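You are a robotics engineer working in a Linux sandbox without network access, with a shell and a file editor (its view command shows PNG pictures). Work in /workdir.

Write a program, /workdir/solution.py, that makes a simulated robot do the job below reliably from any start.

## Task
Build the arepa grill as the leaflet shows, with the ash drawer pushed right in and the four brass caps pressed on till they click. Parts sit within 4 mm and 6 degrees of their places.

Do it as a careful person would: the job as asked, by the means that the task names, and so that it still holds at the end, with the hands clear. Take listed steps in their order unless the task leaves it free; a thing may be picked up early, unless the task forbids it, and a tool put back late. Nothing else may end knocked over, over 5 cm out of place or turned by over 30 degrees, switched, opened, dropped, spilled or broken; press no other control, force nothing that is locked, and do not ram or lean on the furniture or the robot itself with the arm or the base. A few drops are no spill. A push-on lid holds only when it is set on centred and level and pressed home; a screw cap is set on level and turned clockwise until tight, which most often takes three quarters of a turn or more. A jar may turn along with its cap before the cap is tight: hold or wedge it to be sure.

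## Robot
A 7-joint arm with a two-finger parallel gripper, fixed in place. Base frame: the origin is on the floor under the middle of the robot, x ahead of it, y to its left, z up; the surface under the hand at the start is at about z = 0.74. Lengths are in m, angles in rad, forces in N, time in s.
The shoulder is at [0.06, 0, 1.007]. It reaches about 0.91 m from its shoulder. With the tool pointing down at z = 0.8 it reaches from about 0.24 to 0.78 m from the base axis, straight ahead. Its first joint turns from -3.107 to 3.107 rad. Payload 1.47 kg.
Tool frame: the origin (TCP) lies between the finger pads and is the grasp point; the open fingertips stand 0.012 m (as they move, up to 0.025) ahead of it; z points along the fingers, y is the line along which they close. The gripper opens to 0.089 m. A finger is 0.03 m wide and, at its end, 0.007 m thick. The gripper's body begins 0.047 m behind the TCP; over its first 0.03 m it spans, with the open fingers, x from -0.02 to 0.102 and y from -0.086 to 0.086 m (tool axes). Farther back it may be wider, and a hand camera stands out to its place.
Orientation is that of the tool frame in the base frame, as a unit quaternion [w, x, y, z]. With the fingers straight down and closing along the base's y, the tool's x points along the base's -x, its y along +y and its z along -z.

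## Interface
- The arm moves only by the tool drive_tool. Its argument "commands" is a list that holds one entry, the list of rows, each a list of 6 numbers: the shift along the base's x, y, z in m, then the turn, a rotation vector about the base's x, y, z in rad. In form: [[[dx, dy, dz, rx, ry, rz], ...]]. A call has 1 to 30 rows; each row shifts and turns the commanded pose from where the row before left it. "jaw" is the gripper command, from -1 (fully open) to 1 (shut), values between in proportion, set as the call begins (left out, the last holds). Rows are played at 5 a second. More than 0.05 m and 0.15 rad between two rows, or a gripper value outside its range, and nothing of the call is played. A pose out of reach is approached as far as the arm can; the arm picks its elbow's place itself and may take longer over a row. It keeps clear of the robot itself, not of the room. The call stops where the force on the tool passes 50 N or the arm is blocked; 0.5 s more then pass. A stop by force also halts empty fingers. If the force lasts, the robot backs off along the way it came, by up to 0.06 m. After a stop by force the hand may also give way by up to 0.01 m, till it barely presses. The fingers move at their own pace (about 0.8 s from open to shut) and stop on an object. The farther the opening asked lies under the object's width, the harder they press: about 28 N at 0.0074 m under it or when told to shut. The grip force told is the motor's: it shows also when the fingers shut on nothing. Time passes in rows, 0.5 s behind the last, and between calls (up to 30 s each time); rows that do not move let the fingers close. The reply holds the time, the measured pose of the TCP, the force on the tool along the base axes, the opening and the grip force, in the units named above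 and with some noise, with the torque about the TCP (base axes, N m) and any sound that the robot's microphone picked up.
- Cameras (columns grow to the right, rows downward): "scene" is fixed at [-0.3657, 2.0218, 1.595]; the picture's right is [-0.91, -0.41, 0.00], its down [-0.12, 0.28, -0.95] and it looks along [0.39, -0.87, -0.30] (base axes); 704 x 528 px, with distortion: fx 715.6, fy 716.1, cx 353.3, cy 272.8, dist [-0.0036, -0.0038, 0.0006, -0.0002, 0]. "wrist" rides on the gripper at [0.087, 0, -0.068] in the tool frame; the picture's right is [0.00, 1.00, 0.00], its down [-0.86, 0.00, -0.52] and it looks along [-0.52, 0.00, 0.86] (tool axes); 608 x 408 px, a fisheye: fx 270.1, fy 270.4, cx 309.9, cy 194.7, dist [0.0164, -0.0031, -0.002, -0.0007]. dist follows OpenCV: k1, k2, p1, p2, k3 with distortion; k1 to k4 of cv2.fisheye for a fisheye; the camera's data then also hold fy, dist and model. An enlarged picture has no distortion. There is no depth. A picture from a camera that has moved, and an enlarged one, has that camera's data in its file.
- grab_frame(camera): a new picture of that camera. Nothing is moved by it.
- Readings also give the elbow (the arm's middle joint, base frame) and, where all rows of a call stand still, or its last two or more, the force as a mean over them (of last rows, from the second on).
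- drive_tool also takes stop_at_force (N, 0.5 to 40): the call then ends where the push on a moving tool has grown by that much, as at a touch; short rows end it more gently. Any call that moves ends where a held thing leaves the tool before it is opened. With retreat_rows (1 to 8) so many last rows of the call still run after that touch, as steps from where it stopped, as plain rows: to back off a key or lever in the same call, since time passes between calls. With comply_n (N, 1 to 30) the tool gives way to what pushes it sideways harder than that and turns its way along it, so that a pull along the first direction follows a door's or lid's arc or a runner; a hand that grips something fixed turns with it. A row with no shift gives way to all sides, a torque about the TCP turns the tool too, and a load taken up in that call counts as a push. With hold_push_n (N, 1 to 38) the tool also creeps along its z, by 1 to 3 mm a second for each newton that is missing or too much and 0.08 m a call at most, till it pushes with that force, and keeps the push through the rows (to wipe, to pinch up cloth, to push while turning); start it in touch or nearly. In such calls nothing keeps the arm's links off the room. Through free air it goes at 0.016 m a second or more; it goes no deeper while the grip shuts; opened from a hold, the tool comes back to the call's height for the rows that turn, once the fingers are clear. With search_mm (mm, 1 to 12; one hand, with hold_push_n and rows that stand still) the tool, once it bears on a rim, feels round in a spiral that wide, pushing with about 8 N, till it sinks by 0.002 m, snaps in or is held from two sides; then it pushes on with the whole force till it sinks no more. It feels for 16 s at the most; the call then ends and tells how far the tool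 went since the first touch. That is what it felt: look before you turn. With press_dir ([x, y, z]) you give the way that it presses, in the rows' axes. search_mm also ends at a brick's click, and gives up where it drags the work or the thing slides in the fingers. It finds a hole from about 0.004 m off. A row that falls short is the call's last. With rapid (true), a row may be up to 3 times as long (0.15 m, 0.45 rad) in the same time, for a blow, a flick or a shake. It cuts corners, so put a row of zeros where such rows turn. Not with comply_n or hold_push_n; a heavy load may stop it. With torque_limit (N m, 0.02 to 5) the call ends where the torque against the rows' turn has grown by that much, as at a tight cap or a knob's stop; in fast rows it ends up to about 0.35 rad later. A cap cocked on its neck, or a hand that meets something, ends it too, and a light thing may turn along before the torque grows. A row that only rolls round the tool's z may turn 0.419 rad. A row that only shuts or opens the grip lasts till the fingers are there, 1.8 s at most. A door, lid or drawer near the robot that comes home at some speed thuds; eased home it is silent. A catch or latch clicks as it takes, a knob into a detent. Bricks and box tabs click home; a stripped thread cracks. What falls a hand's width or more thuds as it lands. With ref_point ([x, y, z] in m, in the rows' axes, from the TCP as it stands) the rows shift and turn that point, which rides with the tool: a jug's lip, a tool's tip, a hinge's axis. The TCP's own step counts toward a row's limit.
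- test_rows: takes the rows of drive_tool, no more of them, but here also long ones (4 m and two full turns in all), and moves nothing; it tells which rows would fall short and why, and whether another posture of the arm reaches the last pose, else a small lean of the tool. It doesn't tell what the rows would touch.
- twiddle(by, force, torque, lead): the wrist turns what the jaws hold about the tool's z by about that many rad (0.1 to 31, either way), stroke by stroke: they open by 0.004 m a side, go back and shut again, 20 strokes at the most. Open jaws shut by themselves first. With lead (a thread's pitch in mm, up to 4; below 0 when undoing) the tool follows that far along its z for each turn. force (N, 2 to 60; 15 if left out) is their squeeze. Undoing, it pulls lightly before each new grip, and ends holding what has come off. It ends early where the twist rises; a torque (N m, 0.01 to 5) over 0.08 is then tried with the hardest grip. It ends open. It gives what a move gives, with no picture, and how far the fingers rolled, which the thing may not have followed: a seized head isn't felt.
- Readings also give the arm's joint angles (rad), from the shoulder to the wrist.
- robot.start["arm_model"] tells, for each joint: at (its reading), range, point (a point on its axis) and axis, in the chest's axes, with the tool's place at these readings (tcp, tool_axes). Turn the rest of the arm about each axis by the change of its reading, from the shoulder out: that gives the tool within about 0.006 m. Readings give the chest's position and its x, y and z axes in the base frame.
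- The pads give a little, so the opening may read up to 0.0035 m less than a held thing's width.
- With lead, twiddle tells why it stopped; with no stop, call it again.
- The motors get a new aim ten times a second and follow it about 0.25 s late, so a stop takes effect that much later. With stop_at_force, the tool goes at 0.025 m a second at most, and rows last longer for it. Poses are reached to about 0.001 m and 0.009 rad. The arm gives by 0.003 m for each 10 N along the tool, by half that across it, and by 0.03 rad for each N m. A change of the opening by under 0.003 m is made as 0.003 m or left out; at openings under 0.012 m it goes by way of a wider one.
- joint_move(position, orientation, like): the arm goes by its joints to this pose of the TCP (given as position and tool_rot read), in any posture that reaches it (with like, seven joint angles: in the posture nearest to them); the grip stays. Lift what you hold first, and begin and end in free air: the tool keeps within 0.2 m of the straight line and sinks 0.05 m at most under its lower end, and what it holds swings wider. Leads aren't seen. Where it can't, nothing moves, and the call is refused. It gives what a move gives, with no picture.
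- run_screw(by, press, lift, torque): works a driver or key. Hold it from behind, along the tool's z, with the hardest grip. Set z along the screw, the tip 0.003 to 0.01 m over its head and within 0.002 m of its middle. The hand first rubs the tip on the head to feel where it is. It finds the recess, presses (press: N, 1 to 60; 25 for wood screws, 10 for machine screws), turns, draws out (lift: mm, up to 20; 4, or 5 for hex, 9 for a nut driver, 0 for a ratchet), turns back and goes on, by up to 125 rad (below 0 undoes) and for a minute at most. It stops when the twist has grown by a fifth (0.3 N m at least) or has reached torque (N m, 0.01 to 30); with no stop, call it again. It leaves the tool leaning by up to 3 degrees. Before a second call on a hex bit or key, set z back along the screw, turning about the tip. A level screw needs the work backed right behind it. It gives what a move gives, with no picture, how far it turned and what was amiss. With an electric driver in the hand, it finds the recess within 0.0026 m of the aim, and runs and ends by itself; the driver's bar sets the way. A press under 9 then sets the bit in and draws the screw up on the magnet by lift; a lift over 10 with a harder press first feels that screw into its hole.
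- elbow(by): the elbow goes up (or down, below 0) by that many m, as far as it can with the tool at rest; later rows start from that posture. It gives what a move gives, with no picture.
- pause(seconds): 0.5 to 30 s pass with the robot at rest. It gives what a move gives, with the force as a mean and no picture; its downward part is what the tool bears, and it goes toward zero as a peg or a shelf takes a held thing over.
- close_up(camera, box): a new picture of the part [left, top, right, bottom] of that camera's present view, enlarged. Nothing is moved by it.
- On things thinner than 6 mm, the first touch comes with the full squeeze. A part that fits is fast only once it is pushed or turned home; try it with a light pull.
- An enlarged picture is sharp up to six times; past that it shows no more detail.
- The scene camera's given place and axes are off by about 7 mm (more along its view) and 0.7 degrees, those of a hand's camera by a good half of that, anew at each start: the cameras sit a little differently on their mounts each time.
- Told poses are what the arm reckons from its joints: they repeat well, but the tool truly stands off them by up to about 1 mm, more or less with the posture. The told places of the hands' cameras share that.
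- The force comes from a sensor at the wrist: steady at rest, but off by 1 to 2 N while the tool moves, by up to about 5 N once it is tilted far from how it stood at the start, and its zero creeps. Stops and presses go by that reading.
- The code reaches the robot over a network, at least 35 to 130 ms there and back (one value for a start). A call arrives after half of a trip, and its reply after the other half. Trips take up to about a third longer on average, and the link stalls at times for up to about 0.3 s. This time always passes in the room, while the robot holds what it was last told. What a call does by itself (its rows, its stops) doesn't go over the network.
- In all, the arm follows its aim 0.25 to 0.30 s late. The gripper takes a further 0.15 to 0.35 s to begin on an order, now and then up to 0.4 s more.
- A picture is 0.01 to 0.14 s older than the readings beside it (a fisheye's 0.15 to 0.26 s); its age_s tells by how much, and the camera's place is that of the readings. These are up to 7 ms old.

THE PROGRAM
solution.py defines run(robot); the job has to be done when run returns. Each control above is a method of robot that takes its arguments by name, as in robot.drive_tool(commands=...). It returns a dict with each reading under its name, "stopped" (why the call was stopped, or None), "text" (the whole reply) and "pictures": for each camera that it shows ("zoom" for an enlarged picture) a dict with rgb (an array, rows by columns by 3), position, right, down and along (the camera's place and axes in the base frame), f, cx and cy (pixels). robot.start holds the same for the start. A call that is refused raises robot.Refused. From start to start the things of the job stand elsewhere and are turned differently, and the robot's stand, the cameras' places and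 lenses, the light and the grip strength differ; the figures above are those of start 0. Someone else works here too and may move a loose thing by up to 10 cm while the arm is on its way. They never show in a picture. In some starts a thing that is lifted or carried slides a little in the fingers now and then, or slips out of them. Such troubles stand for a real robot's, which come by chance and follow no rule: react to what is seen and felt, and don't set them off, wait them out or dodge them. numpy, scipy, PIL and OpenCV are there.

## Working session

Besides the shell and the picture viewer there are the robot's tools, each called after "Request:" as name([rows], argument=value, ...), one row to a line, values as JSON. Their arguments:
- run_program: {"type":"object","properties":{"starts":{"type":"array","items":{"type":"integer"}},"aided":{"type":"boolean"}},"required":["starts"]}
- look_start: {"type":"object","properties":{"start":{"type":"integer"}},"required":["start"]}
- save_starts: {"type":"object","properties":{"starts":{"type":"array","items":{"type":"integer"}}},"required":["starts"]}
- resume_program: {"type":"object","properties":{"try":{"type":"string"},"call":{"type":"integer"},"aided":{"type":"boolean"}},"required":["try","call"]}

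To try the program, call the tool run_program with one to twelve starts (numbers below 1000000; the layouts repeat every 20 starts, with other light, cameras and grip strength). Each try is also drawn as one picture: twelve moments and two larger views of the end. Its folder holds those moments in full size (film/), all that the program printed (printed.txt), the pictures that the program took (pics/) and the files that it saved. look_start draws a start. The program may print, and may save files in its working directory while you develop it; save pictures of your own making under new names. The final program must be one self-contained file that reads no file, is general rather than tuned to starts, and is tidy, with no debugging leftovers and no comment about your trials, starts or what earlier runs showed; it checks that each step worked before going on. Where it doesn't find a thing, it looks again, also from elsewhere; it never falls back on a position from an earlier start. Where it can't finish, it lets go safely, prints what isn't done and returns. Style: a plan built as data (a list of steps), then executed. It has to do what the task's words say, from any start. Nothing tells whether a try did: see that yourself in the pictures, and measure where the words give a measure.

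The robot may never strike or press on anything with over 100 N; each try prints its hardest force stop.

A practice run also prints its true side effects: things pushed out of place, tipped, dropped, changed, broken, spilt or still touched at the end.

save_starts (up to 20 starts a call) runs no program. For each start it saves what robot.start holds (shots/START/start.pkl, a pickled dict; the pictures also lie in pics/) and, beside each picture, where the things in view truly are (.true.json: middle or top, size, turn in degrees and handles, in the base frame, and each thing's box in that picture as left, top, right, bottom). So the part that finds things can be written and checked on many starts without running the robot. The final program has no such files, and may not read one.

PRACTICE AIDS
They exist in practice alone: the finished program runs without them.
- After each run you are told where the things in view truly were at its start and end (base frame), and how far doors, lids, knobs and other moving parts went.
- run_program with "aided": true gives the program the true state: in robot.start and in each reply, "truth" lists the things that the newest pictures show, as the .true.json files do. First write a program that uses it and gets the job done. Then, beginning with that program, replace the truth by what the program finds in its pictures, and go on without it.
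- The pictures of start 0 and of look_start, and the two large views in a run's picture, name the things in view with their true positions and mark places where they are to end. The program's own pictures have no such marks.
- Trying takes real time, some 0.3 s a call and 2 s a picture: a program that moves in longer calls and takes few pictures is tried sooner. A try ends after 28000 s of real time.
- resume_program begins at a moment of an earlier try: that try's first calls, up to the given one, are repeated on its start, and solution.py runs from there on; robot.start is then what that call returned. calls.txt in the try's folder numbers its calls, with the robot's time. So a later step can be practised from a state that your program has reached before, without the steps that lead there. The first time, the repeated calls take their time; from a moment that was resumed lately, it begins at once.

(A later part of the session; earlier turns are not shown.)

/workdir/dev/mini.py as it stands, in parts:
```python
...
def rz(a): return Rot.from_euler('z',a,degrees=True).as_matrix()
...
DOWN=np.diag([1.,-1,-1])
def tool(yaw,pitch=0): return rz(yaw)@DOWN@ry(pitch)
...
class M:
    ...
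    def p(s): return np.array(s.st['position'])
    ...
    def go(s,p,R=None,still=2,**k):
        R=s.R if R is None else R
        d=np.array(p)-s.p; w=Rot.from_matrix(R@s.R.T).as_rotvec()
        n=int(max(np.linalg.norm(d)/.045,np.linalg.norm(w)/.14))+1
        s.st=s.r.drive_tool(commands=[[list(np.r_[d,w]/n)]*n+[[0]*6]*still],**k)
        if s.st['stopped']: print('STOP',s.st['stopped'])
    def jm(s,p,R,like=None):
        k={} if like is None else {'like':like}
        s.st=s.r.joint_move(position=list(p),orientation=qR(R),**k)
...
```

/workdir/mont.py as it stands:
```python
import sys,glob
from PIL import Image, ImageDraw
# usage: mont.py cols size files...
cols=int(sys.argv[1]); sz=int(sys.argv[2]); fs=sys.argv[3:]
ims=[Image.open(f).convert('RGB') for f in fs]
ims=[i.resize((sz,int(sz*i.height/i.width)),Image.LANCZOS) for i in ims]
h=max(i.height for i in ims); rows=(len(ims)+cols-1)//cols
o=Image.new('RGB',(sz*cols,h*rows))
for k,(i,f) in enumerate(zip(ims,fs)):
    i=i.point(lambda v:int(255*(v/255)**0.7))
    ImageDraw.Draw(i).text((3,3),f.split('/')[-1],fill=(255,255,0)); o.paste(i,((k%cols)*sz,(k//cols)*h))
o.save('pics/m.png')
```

View /workdir/pics/m.png

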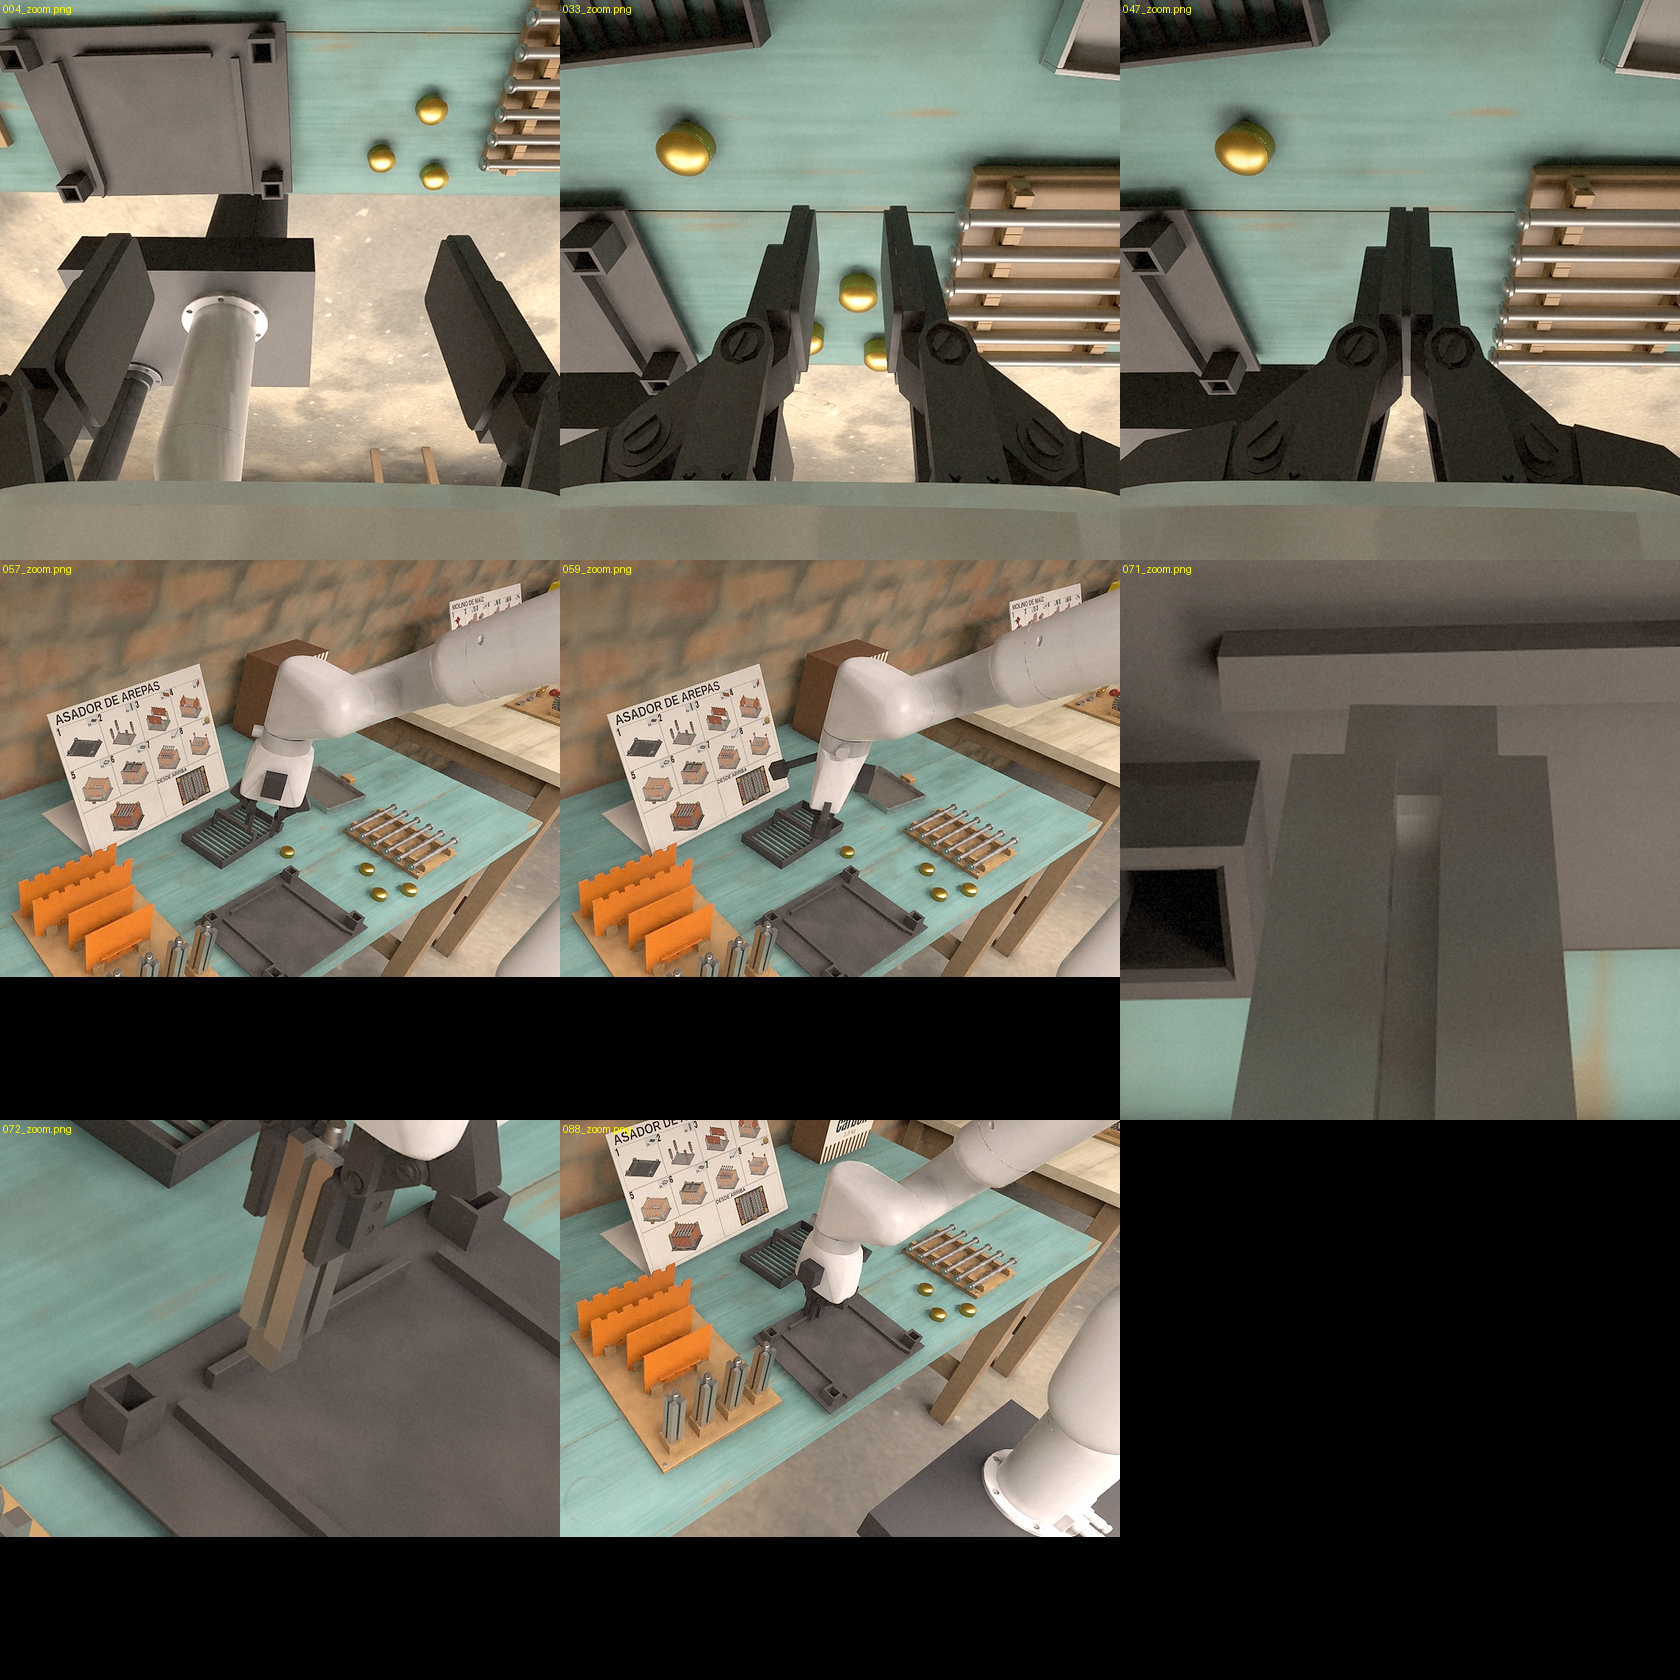

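```bash
cd /workdir
cat > dev/e3.py <<'E'
def run(robot):
    m=M(robot)
    def jaw(j,n=7):
        m.st=robot.drive_tool(commands=[[[0]*6]*n],jaw=j)
    def show(t): print(t,m.st['clock'],m.st['position'],np.round(Rot.from_matrix(m.R@DOWN).as_euler('xyz',degrees=True),1),m.st['grip_width'],m.st['finger_force'],m.st.get('mean force',m.st['wrist_force']),m.st['wrist_torque'],m.st['stopped'] or '',[ (k,v) for k,v in m.st.items() if k not in robot.start and k[:6] not in('mean f','joints','stoppe')])
    sc=robot.start['pictures']['scene']
    def szoom(P,h):
        v=np.array(P)-sc['position']; u=np.array([v@sc['right'],v@sc['down']])/(v@sc['along'])*sc['f']+[sc['cx'],sc['cy']]
        return robot.close_up(camera='scene',box=[int(u[0]-h),int(u[1]-h),int(u[0]+h),int(u[1]+h)])
    def tr(r,n): print([(t['centre'],t['yaw'],t['tilt']) for t in r['truth'] if n in t['name']])
    m.jm([0.45,-0.1,1.0],tool(0),[-0.2,0.2,0,1.4,0,1.5,0]); show('jm')
    m.st=robot.drive_tool(commands=[[[0.04,0,0,0,0,0]]*2]); show('x+.08')
    for i in range(2): m.st=robot.pause(seconds=0.5); show('p')
    for d in (.0003,.0003,.0003,-.0003,-.0003,-.0003):
        m.st=robot.drive_tool(commands=[[[d,d,0,0,0,0]]+[[0]*6]*2]); show(f'{d}')
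    jaw(0.4,1); show('jaw')
    m.go([0.453,0.031,0.9],tool(-88)); m.go([0.453,0.031,0.781],tool(-88)); jaw(1,1); show('grip')
    m.go([0.47,0.031,0.781],tool(-88)); show('drag')
    def turn(a):
        c=m.R@np.array([0,0.066,0])
        m.st=robot.drive_tool(commands=[[[0,0,0,0,0,np.radians(a)/8]]*8],ref_point=list(c)); show('turn')
        tr(szoom([0.4,0.03,0.78],130),'base')
    turn(15); turn(-15)
    m.st=robot.drive_tool(commands=[[[0,0,0.005,0,0,0]]]); show('up')
    turn(15); turn(-15)
    m.st=robot.drive_tool(commands=[[[0,0,-0.005,0,0,0]]]); jaw(0,1)
    m.go([0.47,0.03,0.95],tool(-88))
    c=np.array([0.633,-0.408,0.749]); k=c+rz(-5)@[0,-0.069,0]
    R=tool(-95,-20); p=k-R[:,2]*0.021+[0,0,0.003]
    m.go(p+[0,0,0.1],R); show('above'); m.go(p,R,stop_at_force=6); show('at'); jaw(1,1); show('grip')
    m.go(p+[0,0,0.06],R,still=4); show('lift'); tr(szoom(c,60),'drawer')
    m.go(p+[0,0.1,0.12],R);m.go(p+[0,0,0.06],R,still=4); show('lift'); tr(szoom(c,60),'drawer')
    robot.grab_frame(camera='wrist')
    m.go(p,R,stop_at_force=8); jaw(0,1)
    m.go(p+[0,0,0.15],R)
    g=np.array([0.623,-0.084,0.795]); R=tool(6)
    m.go(g+[0,0,.1],R); show('above'); m.go(g,R); jaw(1,1); show('grip'); m.go(g+[0,0,.05],R,still=4); show('lift'); tr(szoom(g,60),'grate')
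    robot.grab_frame(camera='wrist')
    m.go(g,R,stop_at_force=10); jaw(0,1);m.go(g+[0,0,.1],R)
E
cat dev/mini.py dev/e3.py > solution.py
python3 - <<'E'
import pickle,numpy as np
for s in range(6):
    st=pickle.load(open(f'shots/{s}/start.pkl','rb')); w=st['pictures']['wrist']
    print(np.round(w['position']-st['position'],4),w['right'],w['along'],w['f'],w['cx'],w['cy'],w['dist'],st['tool_rot'])
E
```

```text
[-0.0868 -0.0001  0.0671] [-0.0014  1.     -0.0013] [ 5.169e-01 -4.000e-04 -8.561e-01] 270.1 309.9 194.7 [ 0.0164 -0.0031 -0.002  -0.0007] [0.0, 0.0, 1.0, 0.0]
[-0.0866  0.0002  0.067 ] [-0.0028  1.      0.0015] [ 0.5182  0.0027 -0.8552] 270.1 309.9 194.7 [ 0.0164 -0.0031 -0.002  -0.0007] [0.0, -0.001, 1.0, 0.0]
[-0.0863  0.0004  0.0668] [1.9e-03 1.0e+00 2.0e-04] [ 5.173e-01 -8.000e-04 -8.558e-01] 270.1 309.9 194.7 [ 0.0164 -0.0031 -0.002  -0.0007] [0.0, 0.001, 1.0, 0.0]
[-0.0854 -0.0002  0.0655] [ 3.e-04  1.e+00 -2.e-04] [ 5.160e-01 -2.000e-04 -8.566e-01] 270.1 309.9 194.7 [ 0.0164 -0.0031 -0.002  -0.0007] [-0.001, 0.0, 1.0, 0.0]
[-0.0868 -0.0005  0.0668] [-0.001   1.      0.0035] [ 0.5175  0.0036 -0.8557] 270.1 309.9 194.7 [ 0.0164 -0.0031 -0.002  -0.0007] [0.001, 0.0, 1.0, 0.001]
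[-0.086   0.0002  0.0674] [1.1e-03 1.0e+00 9.0e-04] [ 5.179e-01  2.000e-04 -8.554e-01] 270.1 309.9 194.7 [ 0.0164 -0.0031 -0.002  -0.0007] [0.0, 0.001, 1.0, 0.0]
```

Request:
run_program(starts=[6], aided=true)

```text
start 6: the program ran to its end; ended at 70 s after 48 calls; force stops 0; side effects: none; picture: runs/005_start6/film.png
truly, at the start (base frame, m): grill base middle [0.387, 0.029, 0.757], turned -88.0 degrees; grooved corner post middle [0.385, 0.39, 0.813], turned -90.0 degrees; grooved corner post middle [0.385, 0.336, 0.813], turned -90.0 degrees; grooved corner post middle [0.385, 0.282, 0.813], turned -90.0 degrees; grooved corner post middle [0.385, 0.228, 0.813], turned -90.0 degrees; notched side panel middle [0.639, 0.315, 0.797], turned -90.0 degrees; ledged end panel middle [0.534, 0.315, 0.797], turned -90.0 degrees; notched side panel middle [0.589, 0.315, 0.797], turned -90.0 degrees; ledged end panel middle [0.481, 0.315, 0.797], turned -90.0 degrees; ash drawer middle [0.633, -0.408, 0.749], turned -5.0 degrees; charcoal grate middle [0.623, -0.084, 0.762], turned -84.0 degrees; grill bar middle [0.349, -0.368, 0.765], turned 0.0 degrees; grill bar middle [0.377, -0.368, 0.765], turned 0.0 degrees; grill bar middle [0.403, -0.368, 0.765], turned 0.0 degrees; grill bar middle [0.431, -0.368, 0.765], turned 0.0 degrees; grill bar middle [0.459, -0.368, 0.765], turned 0.0 degrees
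truly, at the end (base frame, m): grill base middle [0.405, 0.025, 0.757], turned -85.0 degrees; grooved corner post middle [0.385, 0.39, 0.813], turned -90.0 degrees; grooved corner post middle [0.385, 0.336, 0.813], turned -90.0 degrees; grooved corner post middle [0.385, 0.282, 0.813], turned -90.0 degrees; grooved corner post middle [0.385, 0.228, 0.813], turned -90.0 degrees; notched side panel middle [0.639, 0.315, 0.797], turned -90.0 degrees; ledged end panel middle [0.534, 0.315, 0.797], turned -90.0 degrees; notched side panel middle [0.589, 0.315, 0.797], turned -90.0 degrees; ledged end panel middle [0.481, 0.315, 0.797], turned -90.0 degrees; ash drawer middle [0.633, -0.408, 0.749], turned -5.0 degrees; charcoal grate middle [0.623, -0.084, 0.762], turned -84.0 degrees; grill bar middle [0.349, -0.368, 0.765], turned 0.0 degrees; grill bar middle [0.377, -0.368, 0.765], turned 0.0 degrees; grill bar middle [0.403, -0.368, 0.765], turned 0.0 degrees; grill bar middle [0.431, -0.368, 0.765], turned 0.0 degrees; grill bar middle [0.459, -0.368, 0.765], turned 0.0 degrees
.1 [0.08, 0.02, 0.09] [0.0, 0.02, 0.0]  []
jaw 16.4 [0.5301, -0.0999, 0.9998] [-0.1 -0.1  0.1] 0.0268 0.0 [0.08, 0.02, 0.1] [-0.01, 0.02, 0.0]  []
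grip 22.8 [0.4525, 0.031, 0.7802] [ -0.1   0.2 -88.2] 0.0048 25.2 [-1.22, -0.07, 0.48] [-0.09, 0.11, -0.15]  []
drag 24.0 [0.4648, 0.0314, 0.7777] [ -0.8   0.  -87.8] 0.0048 26.0 [-14.48, 0.06, 3.09] [-0.04, 0.14, -0.08]  []
turn 26.3 [0.4682, 0.0486, 0.7794] [  0.    0.2 -74.3] 0.0068 27.0 [0.2, 1.1, -0.8] [0.09, 0.01, -0.76]  []
[([0.404, 0.034, 0.757], -78.0, 0)]
turn 29.4 [0.4701, 0.0297, 0.7802] [  0.3   0.2 -86.6] 0.0052 26.1 [1.2, -2.6, -3.3] [-0.12, 0.04, 0.76]  []
[([0.405, 0.025, 0.757], -86.0, 0)]
up 30.4 [0.4696, 0.0293, 0.7847] [  0.3  -0.  -86.6] 0.0052 26.5 [0.1, -3.6, -10.3] [-0.11, -0.03, 0.72]  []
turn 32.7 [0.4668, 0.0489, 0.7853] [  0.1   0.4 -74.2] 0.0056 26.4 [0.2, 3.1, -9.2] [0.11, 0.01, -0.77]  []
[([0.404, 0.033, 0.759], -75.0, 1)]
turn 35.1 [0.4697, 0.0303, 0.7851] [  0.3  -0.3 -86.3] 0.0052 27.1 [1.0, -2.9, -9.3] [-0.08, 0.05, 0.79]  []
[([0.405, 0.025, 0.758], -85.0, 1)]
above 45.0 [0.5998, -0.3966, 0.8852] [ -0.2  16.5 -93.9] 0.044 0.1 [0.4, 0.3, 0.1] [-0.04, 0.06, 0.02]  [('out of reach, approached as far as the arm can', 'row 11 (row 11: the arm is stretched; short by 0.008 m and 0.0 rad)')]
at 46.6 [0.5993, -0.3978, 0.8822] [ -0.3  16.5 -93.9] 0.044 0.2 [0.5, 0.4, 0.0] [-0.05, 0.07, 0.02]  [('out of reach, approached as far as the arm can', 'row 1 (row 1: the arm is stretched; short by 0.034 m and 0.017 rad)')]
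grip 48.2 [0.5993, -0.3979, 0.8824] [ -0.3  16.5 -93.9] 0.0 21.6 [0.53, 0.37, 0.11] [-0.05, 0.08, 0.02]  []
lift 49.1 [0.5992, -0.3997, 0.8804] [  0.1  16.8 -93.8] 0.0 21.5 [0.4, 0.2, -0.4] [-0.02, 0.06, 0.01]  [('out of reach, approached as far as the arm can', 'row 1 (row 1: the arm is stretched; short by 0.032 m and 0.017 rad)')]
[([0.633, -0.408, 0.749], -5.0, 0)]
lift 51.1 [0.5994, -0.3989, 0.8811] [  0.1  16.9 -93.8] 0.0 21.4 [0.4, 0.2, 0.1] [-0.03, 0.06, 0.02]  [('out of reach, approached as far as the arm can', 'row 1 (row 1: the arm is stretched; short by 0.033 m and 0.017 rad)')]
[([0.633, -0.408, 0.749], -5.0, 0)]
above 58.6 [0.6224, -0.0847, 0.8955] [-0.3  0.   6. ] 0.0448 0.1 [0.2, 0.23, 0.26] [0.0, 0.01, 0.0]  []
grip 61.7 [0.6232, -0.0846, 0.7947] [ 0.2 -0.   6.1] 0.012 27.1 [0.02, 0.11, 0.16] [0.02, -0.04, 0.1]  []
lift 63.5 [0.6227, -0.0843, 0.8449] [ 0.2 -0.   5.8] 0.012 26.9 [-0.03, 0.09, -4.43] [0.01, -0.02, 0.0]  []
[([0.622, -0.085, 0.812], -84.0, 0)]
```

```bash
cd /workdir; head -10 runs/005_start6/printed.txt | cut -c1-80
cat > dev/e4.py <<'E'
def run(robot):
    m=M(robot)
    m.go([m.p[0],m.p[1],1.1])
    m.jm([0.56,0.36,1.09],tool(0,31),[0.6,0.0,0,1.4,0,1.0,0.6])
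    out=[]
    for y in (0.36,0.15,-0.06,-0.27,-0.48):
        m.go([0.58,y,1.09],tool(0,31),still=2)
        r=robot.grab_frame(camera='wrist')
        out.append((m.st,r))
        print(m.st['position'],m.st['joint angles'])
    pickle.dump(out,open('survey.pkl','wb'))
E
cat dev/mini.py dev/e4.py > solution.py
```

```text
jm 4.0 [0.45, -0.0998, 1.0003] [-0.1 -0.1  0.3] 0.0888 0.0 [-0.1, -0.2, 0.2] [0.
x+.08 5.1 [0.5308, -0.0999, 1.0001] [-0.1  0.1  0.1] 0.0888 0.0 [0.3, 0.1, 0.5] 
p 6.2 [0.53, -0.1, 0.9996] [-0.1 -0.1  0.1] 0.0888 0.0 [-0.01, 0.05, 0.24] [-0.0
p 7.3 [0.53, -0.1, 0.9996] [-0.1 -0.1  0.1] 0.0888 0.0 [0.01, 0.04, 0.25] [0.0, 
0.0003 8.5 [0.53, -0.1, 0.9996] [-0.1 -0.1  0.1] 0.0888 0.1 [0.0, 0.04, 0.25] [0
0.0003 9.8 [0.5305, -0.0992, 0.9997] [-0.1 -0.1  0.1] 0.0888 0.0 [0.07, 0.07, 0.
0.0003 11.0 [0.5304, -0.0993, 0.9997] [-0.1 -0.1  0.1] 0.0888 0.1 [0.06, 0.04, 0
-0.0003 12.3 [0.5304, -0.0993, 0.9997] [-0.1 -0.1  0.1] 0.0888 0.0 [0.08, 0.05, 
-0.0003 13.5 [0.5301, -0.1, 0.9998] [-0.1 -0.1  0.1] 0.0888 0.0 [0.08, 0.05, 0.1
-0.0003 14.8 [0.5301, -0.0999, 0.9998] [-0.1 -0.1  0.1] 0.0888 0.1 [0.08, 0.02, 
```

Request:
run_program(starts=[2], aided=true)

```text
start 2: the program ran to its end; ended at 16 s after 12 calls; force stops 0; side effects: none; picture: runs/006_start2/film.png
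truly, at the start (base frame, m): grill base middle [0.606, -0.088, 0.757], turned 91.0 degrees; grooved corner post middle [0.385, 0.29, 0.813], turned -90.0 degrees; grooved corner post middle [0.385, 0.236, 0.813], turned -90.0 degrees; grooved corner post middle [0.385, 0.182, 0.813], turned -90.0 degrees; grooved corner post middle [0.385, 0.128, 0.813], turned -90.0 degrees; notched side panel middle [0.639, 0.215, 0.797], turned -90.0 degrees; ledged end panel middle [0.534, 0.215, 0.797], turned -90.0 degrees; notched side panel middle [0.589, 0.215, 0.797], turned -90.0 degrees; ledged end panel middle [0.481, 0.215, 0.797], turned -90.0 degrees; ash drawer middle [0.67, -0.539, 0.749], turned -152.0 degrees; charcoal grate middle [0.584, -0.309, 0.762], turned 1.0 degrees; grill bar middle [0.349, -0.468, 0.765], turned 0.0 degrees; grill bar middle [0.377, -0.468, 0.765], turned 0.0 degrees; grill bar middle [0.403, -0.468, 0.765], turned 0.0 degrees; grill bar middle [0.431, -0.468, 0.765], turned 0.0 degrees; grill bar middle [0.459, -0.468, 0.765], turned 0.0 degrees
truly, at the end (base frame, m): grill base middle [0.606, -0.088, 0.757], turned 91.0 degrees; grooved corner post middle [0.385, 0.29, 0.813], turned -90.0 degrees; grooved corner post middle [0.385, 0.236, 0.813], turned -90.0 degrees; grooved corner post middle [0.385, 0.182, 0.813], turned -90.0 degrees; grooved corner post middle [0.385, 0.128, 0.813], turned -90.0 degrees; notched side panel middle [0.639, 0.215, 0.797], turned -90.0 degrees; ledged end panel middle [0.534, 0.215, 0.797], turned -90.0 degrees; notched side panel middle [0.589, 0.215, 0.797], turned -90.0 degrees; ledged end panel middle [0.481, 0.215, 0.797], turned -90.0 degrees; ash drawer middle [0.67, -0.539, 0.749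], turned -152.0 degrees; charcoal grate middle [0.584, -0.309, 0.762], turned 1.0 degrees; grill bar middle [0.349, -0.468, 0.765], turned 0.0 degrees; grill bar middle [0.377, -0.468, 0.765], turned 0.0 degrees; grill bar middle [0.403, -0.468, 0.765], turned 0.0 degrees; grill bar middle [0.431, -0.468, 0.765], turned 0.0 degrees; grill bar middle [0.459, -0.468, 0.765], turned 0.0 degrees
[0.5794, 0.3603, 1.0908] [0.841, 0.209, -0.154, 1.602, -0.372, 0.941, 0.859]
[0.5805, 0.1499, 1.0893] [0.646, -0.168, -0.291, 2.061, -0.342, 0.747, 0.541]
[0.5799, -0.0606, 1.0906] [0.581, -0.3, -0.651, 2.142, -0.201, 0.705, 0.023]
[0.5804, -0.2701, 1.0899] [0.688, 0.089, -1.293, 1.831, 0.487, 0.883, -0.82]
[0.5791, -0.4802, 1.089] [-0.37, 0.723, -0.937, 1.044, 1.063, 1.388, -1.18]
```

```bash
cd /workdir; ls runs/006_start2; python3 mont.py 3 608 runs/006_start2/pics/*wrist.png
```

```text
calls.txt
film
film.png
pics
printed.txt
solution.py
survey.pkl
```

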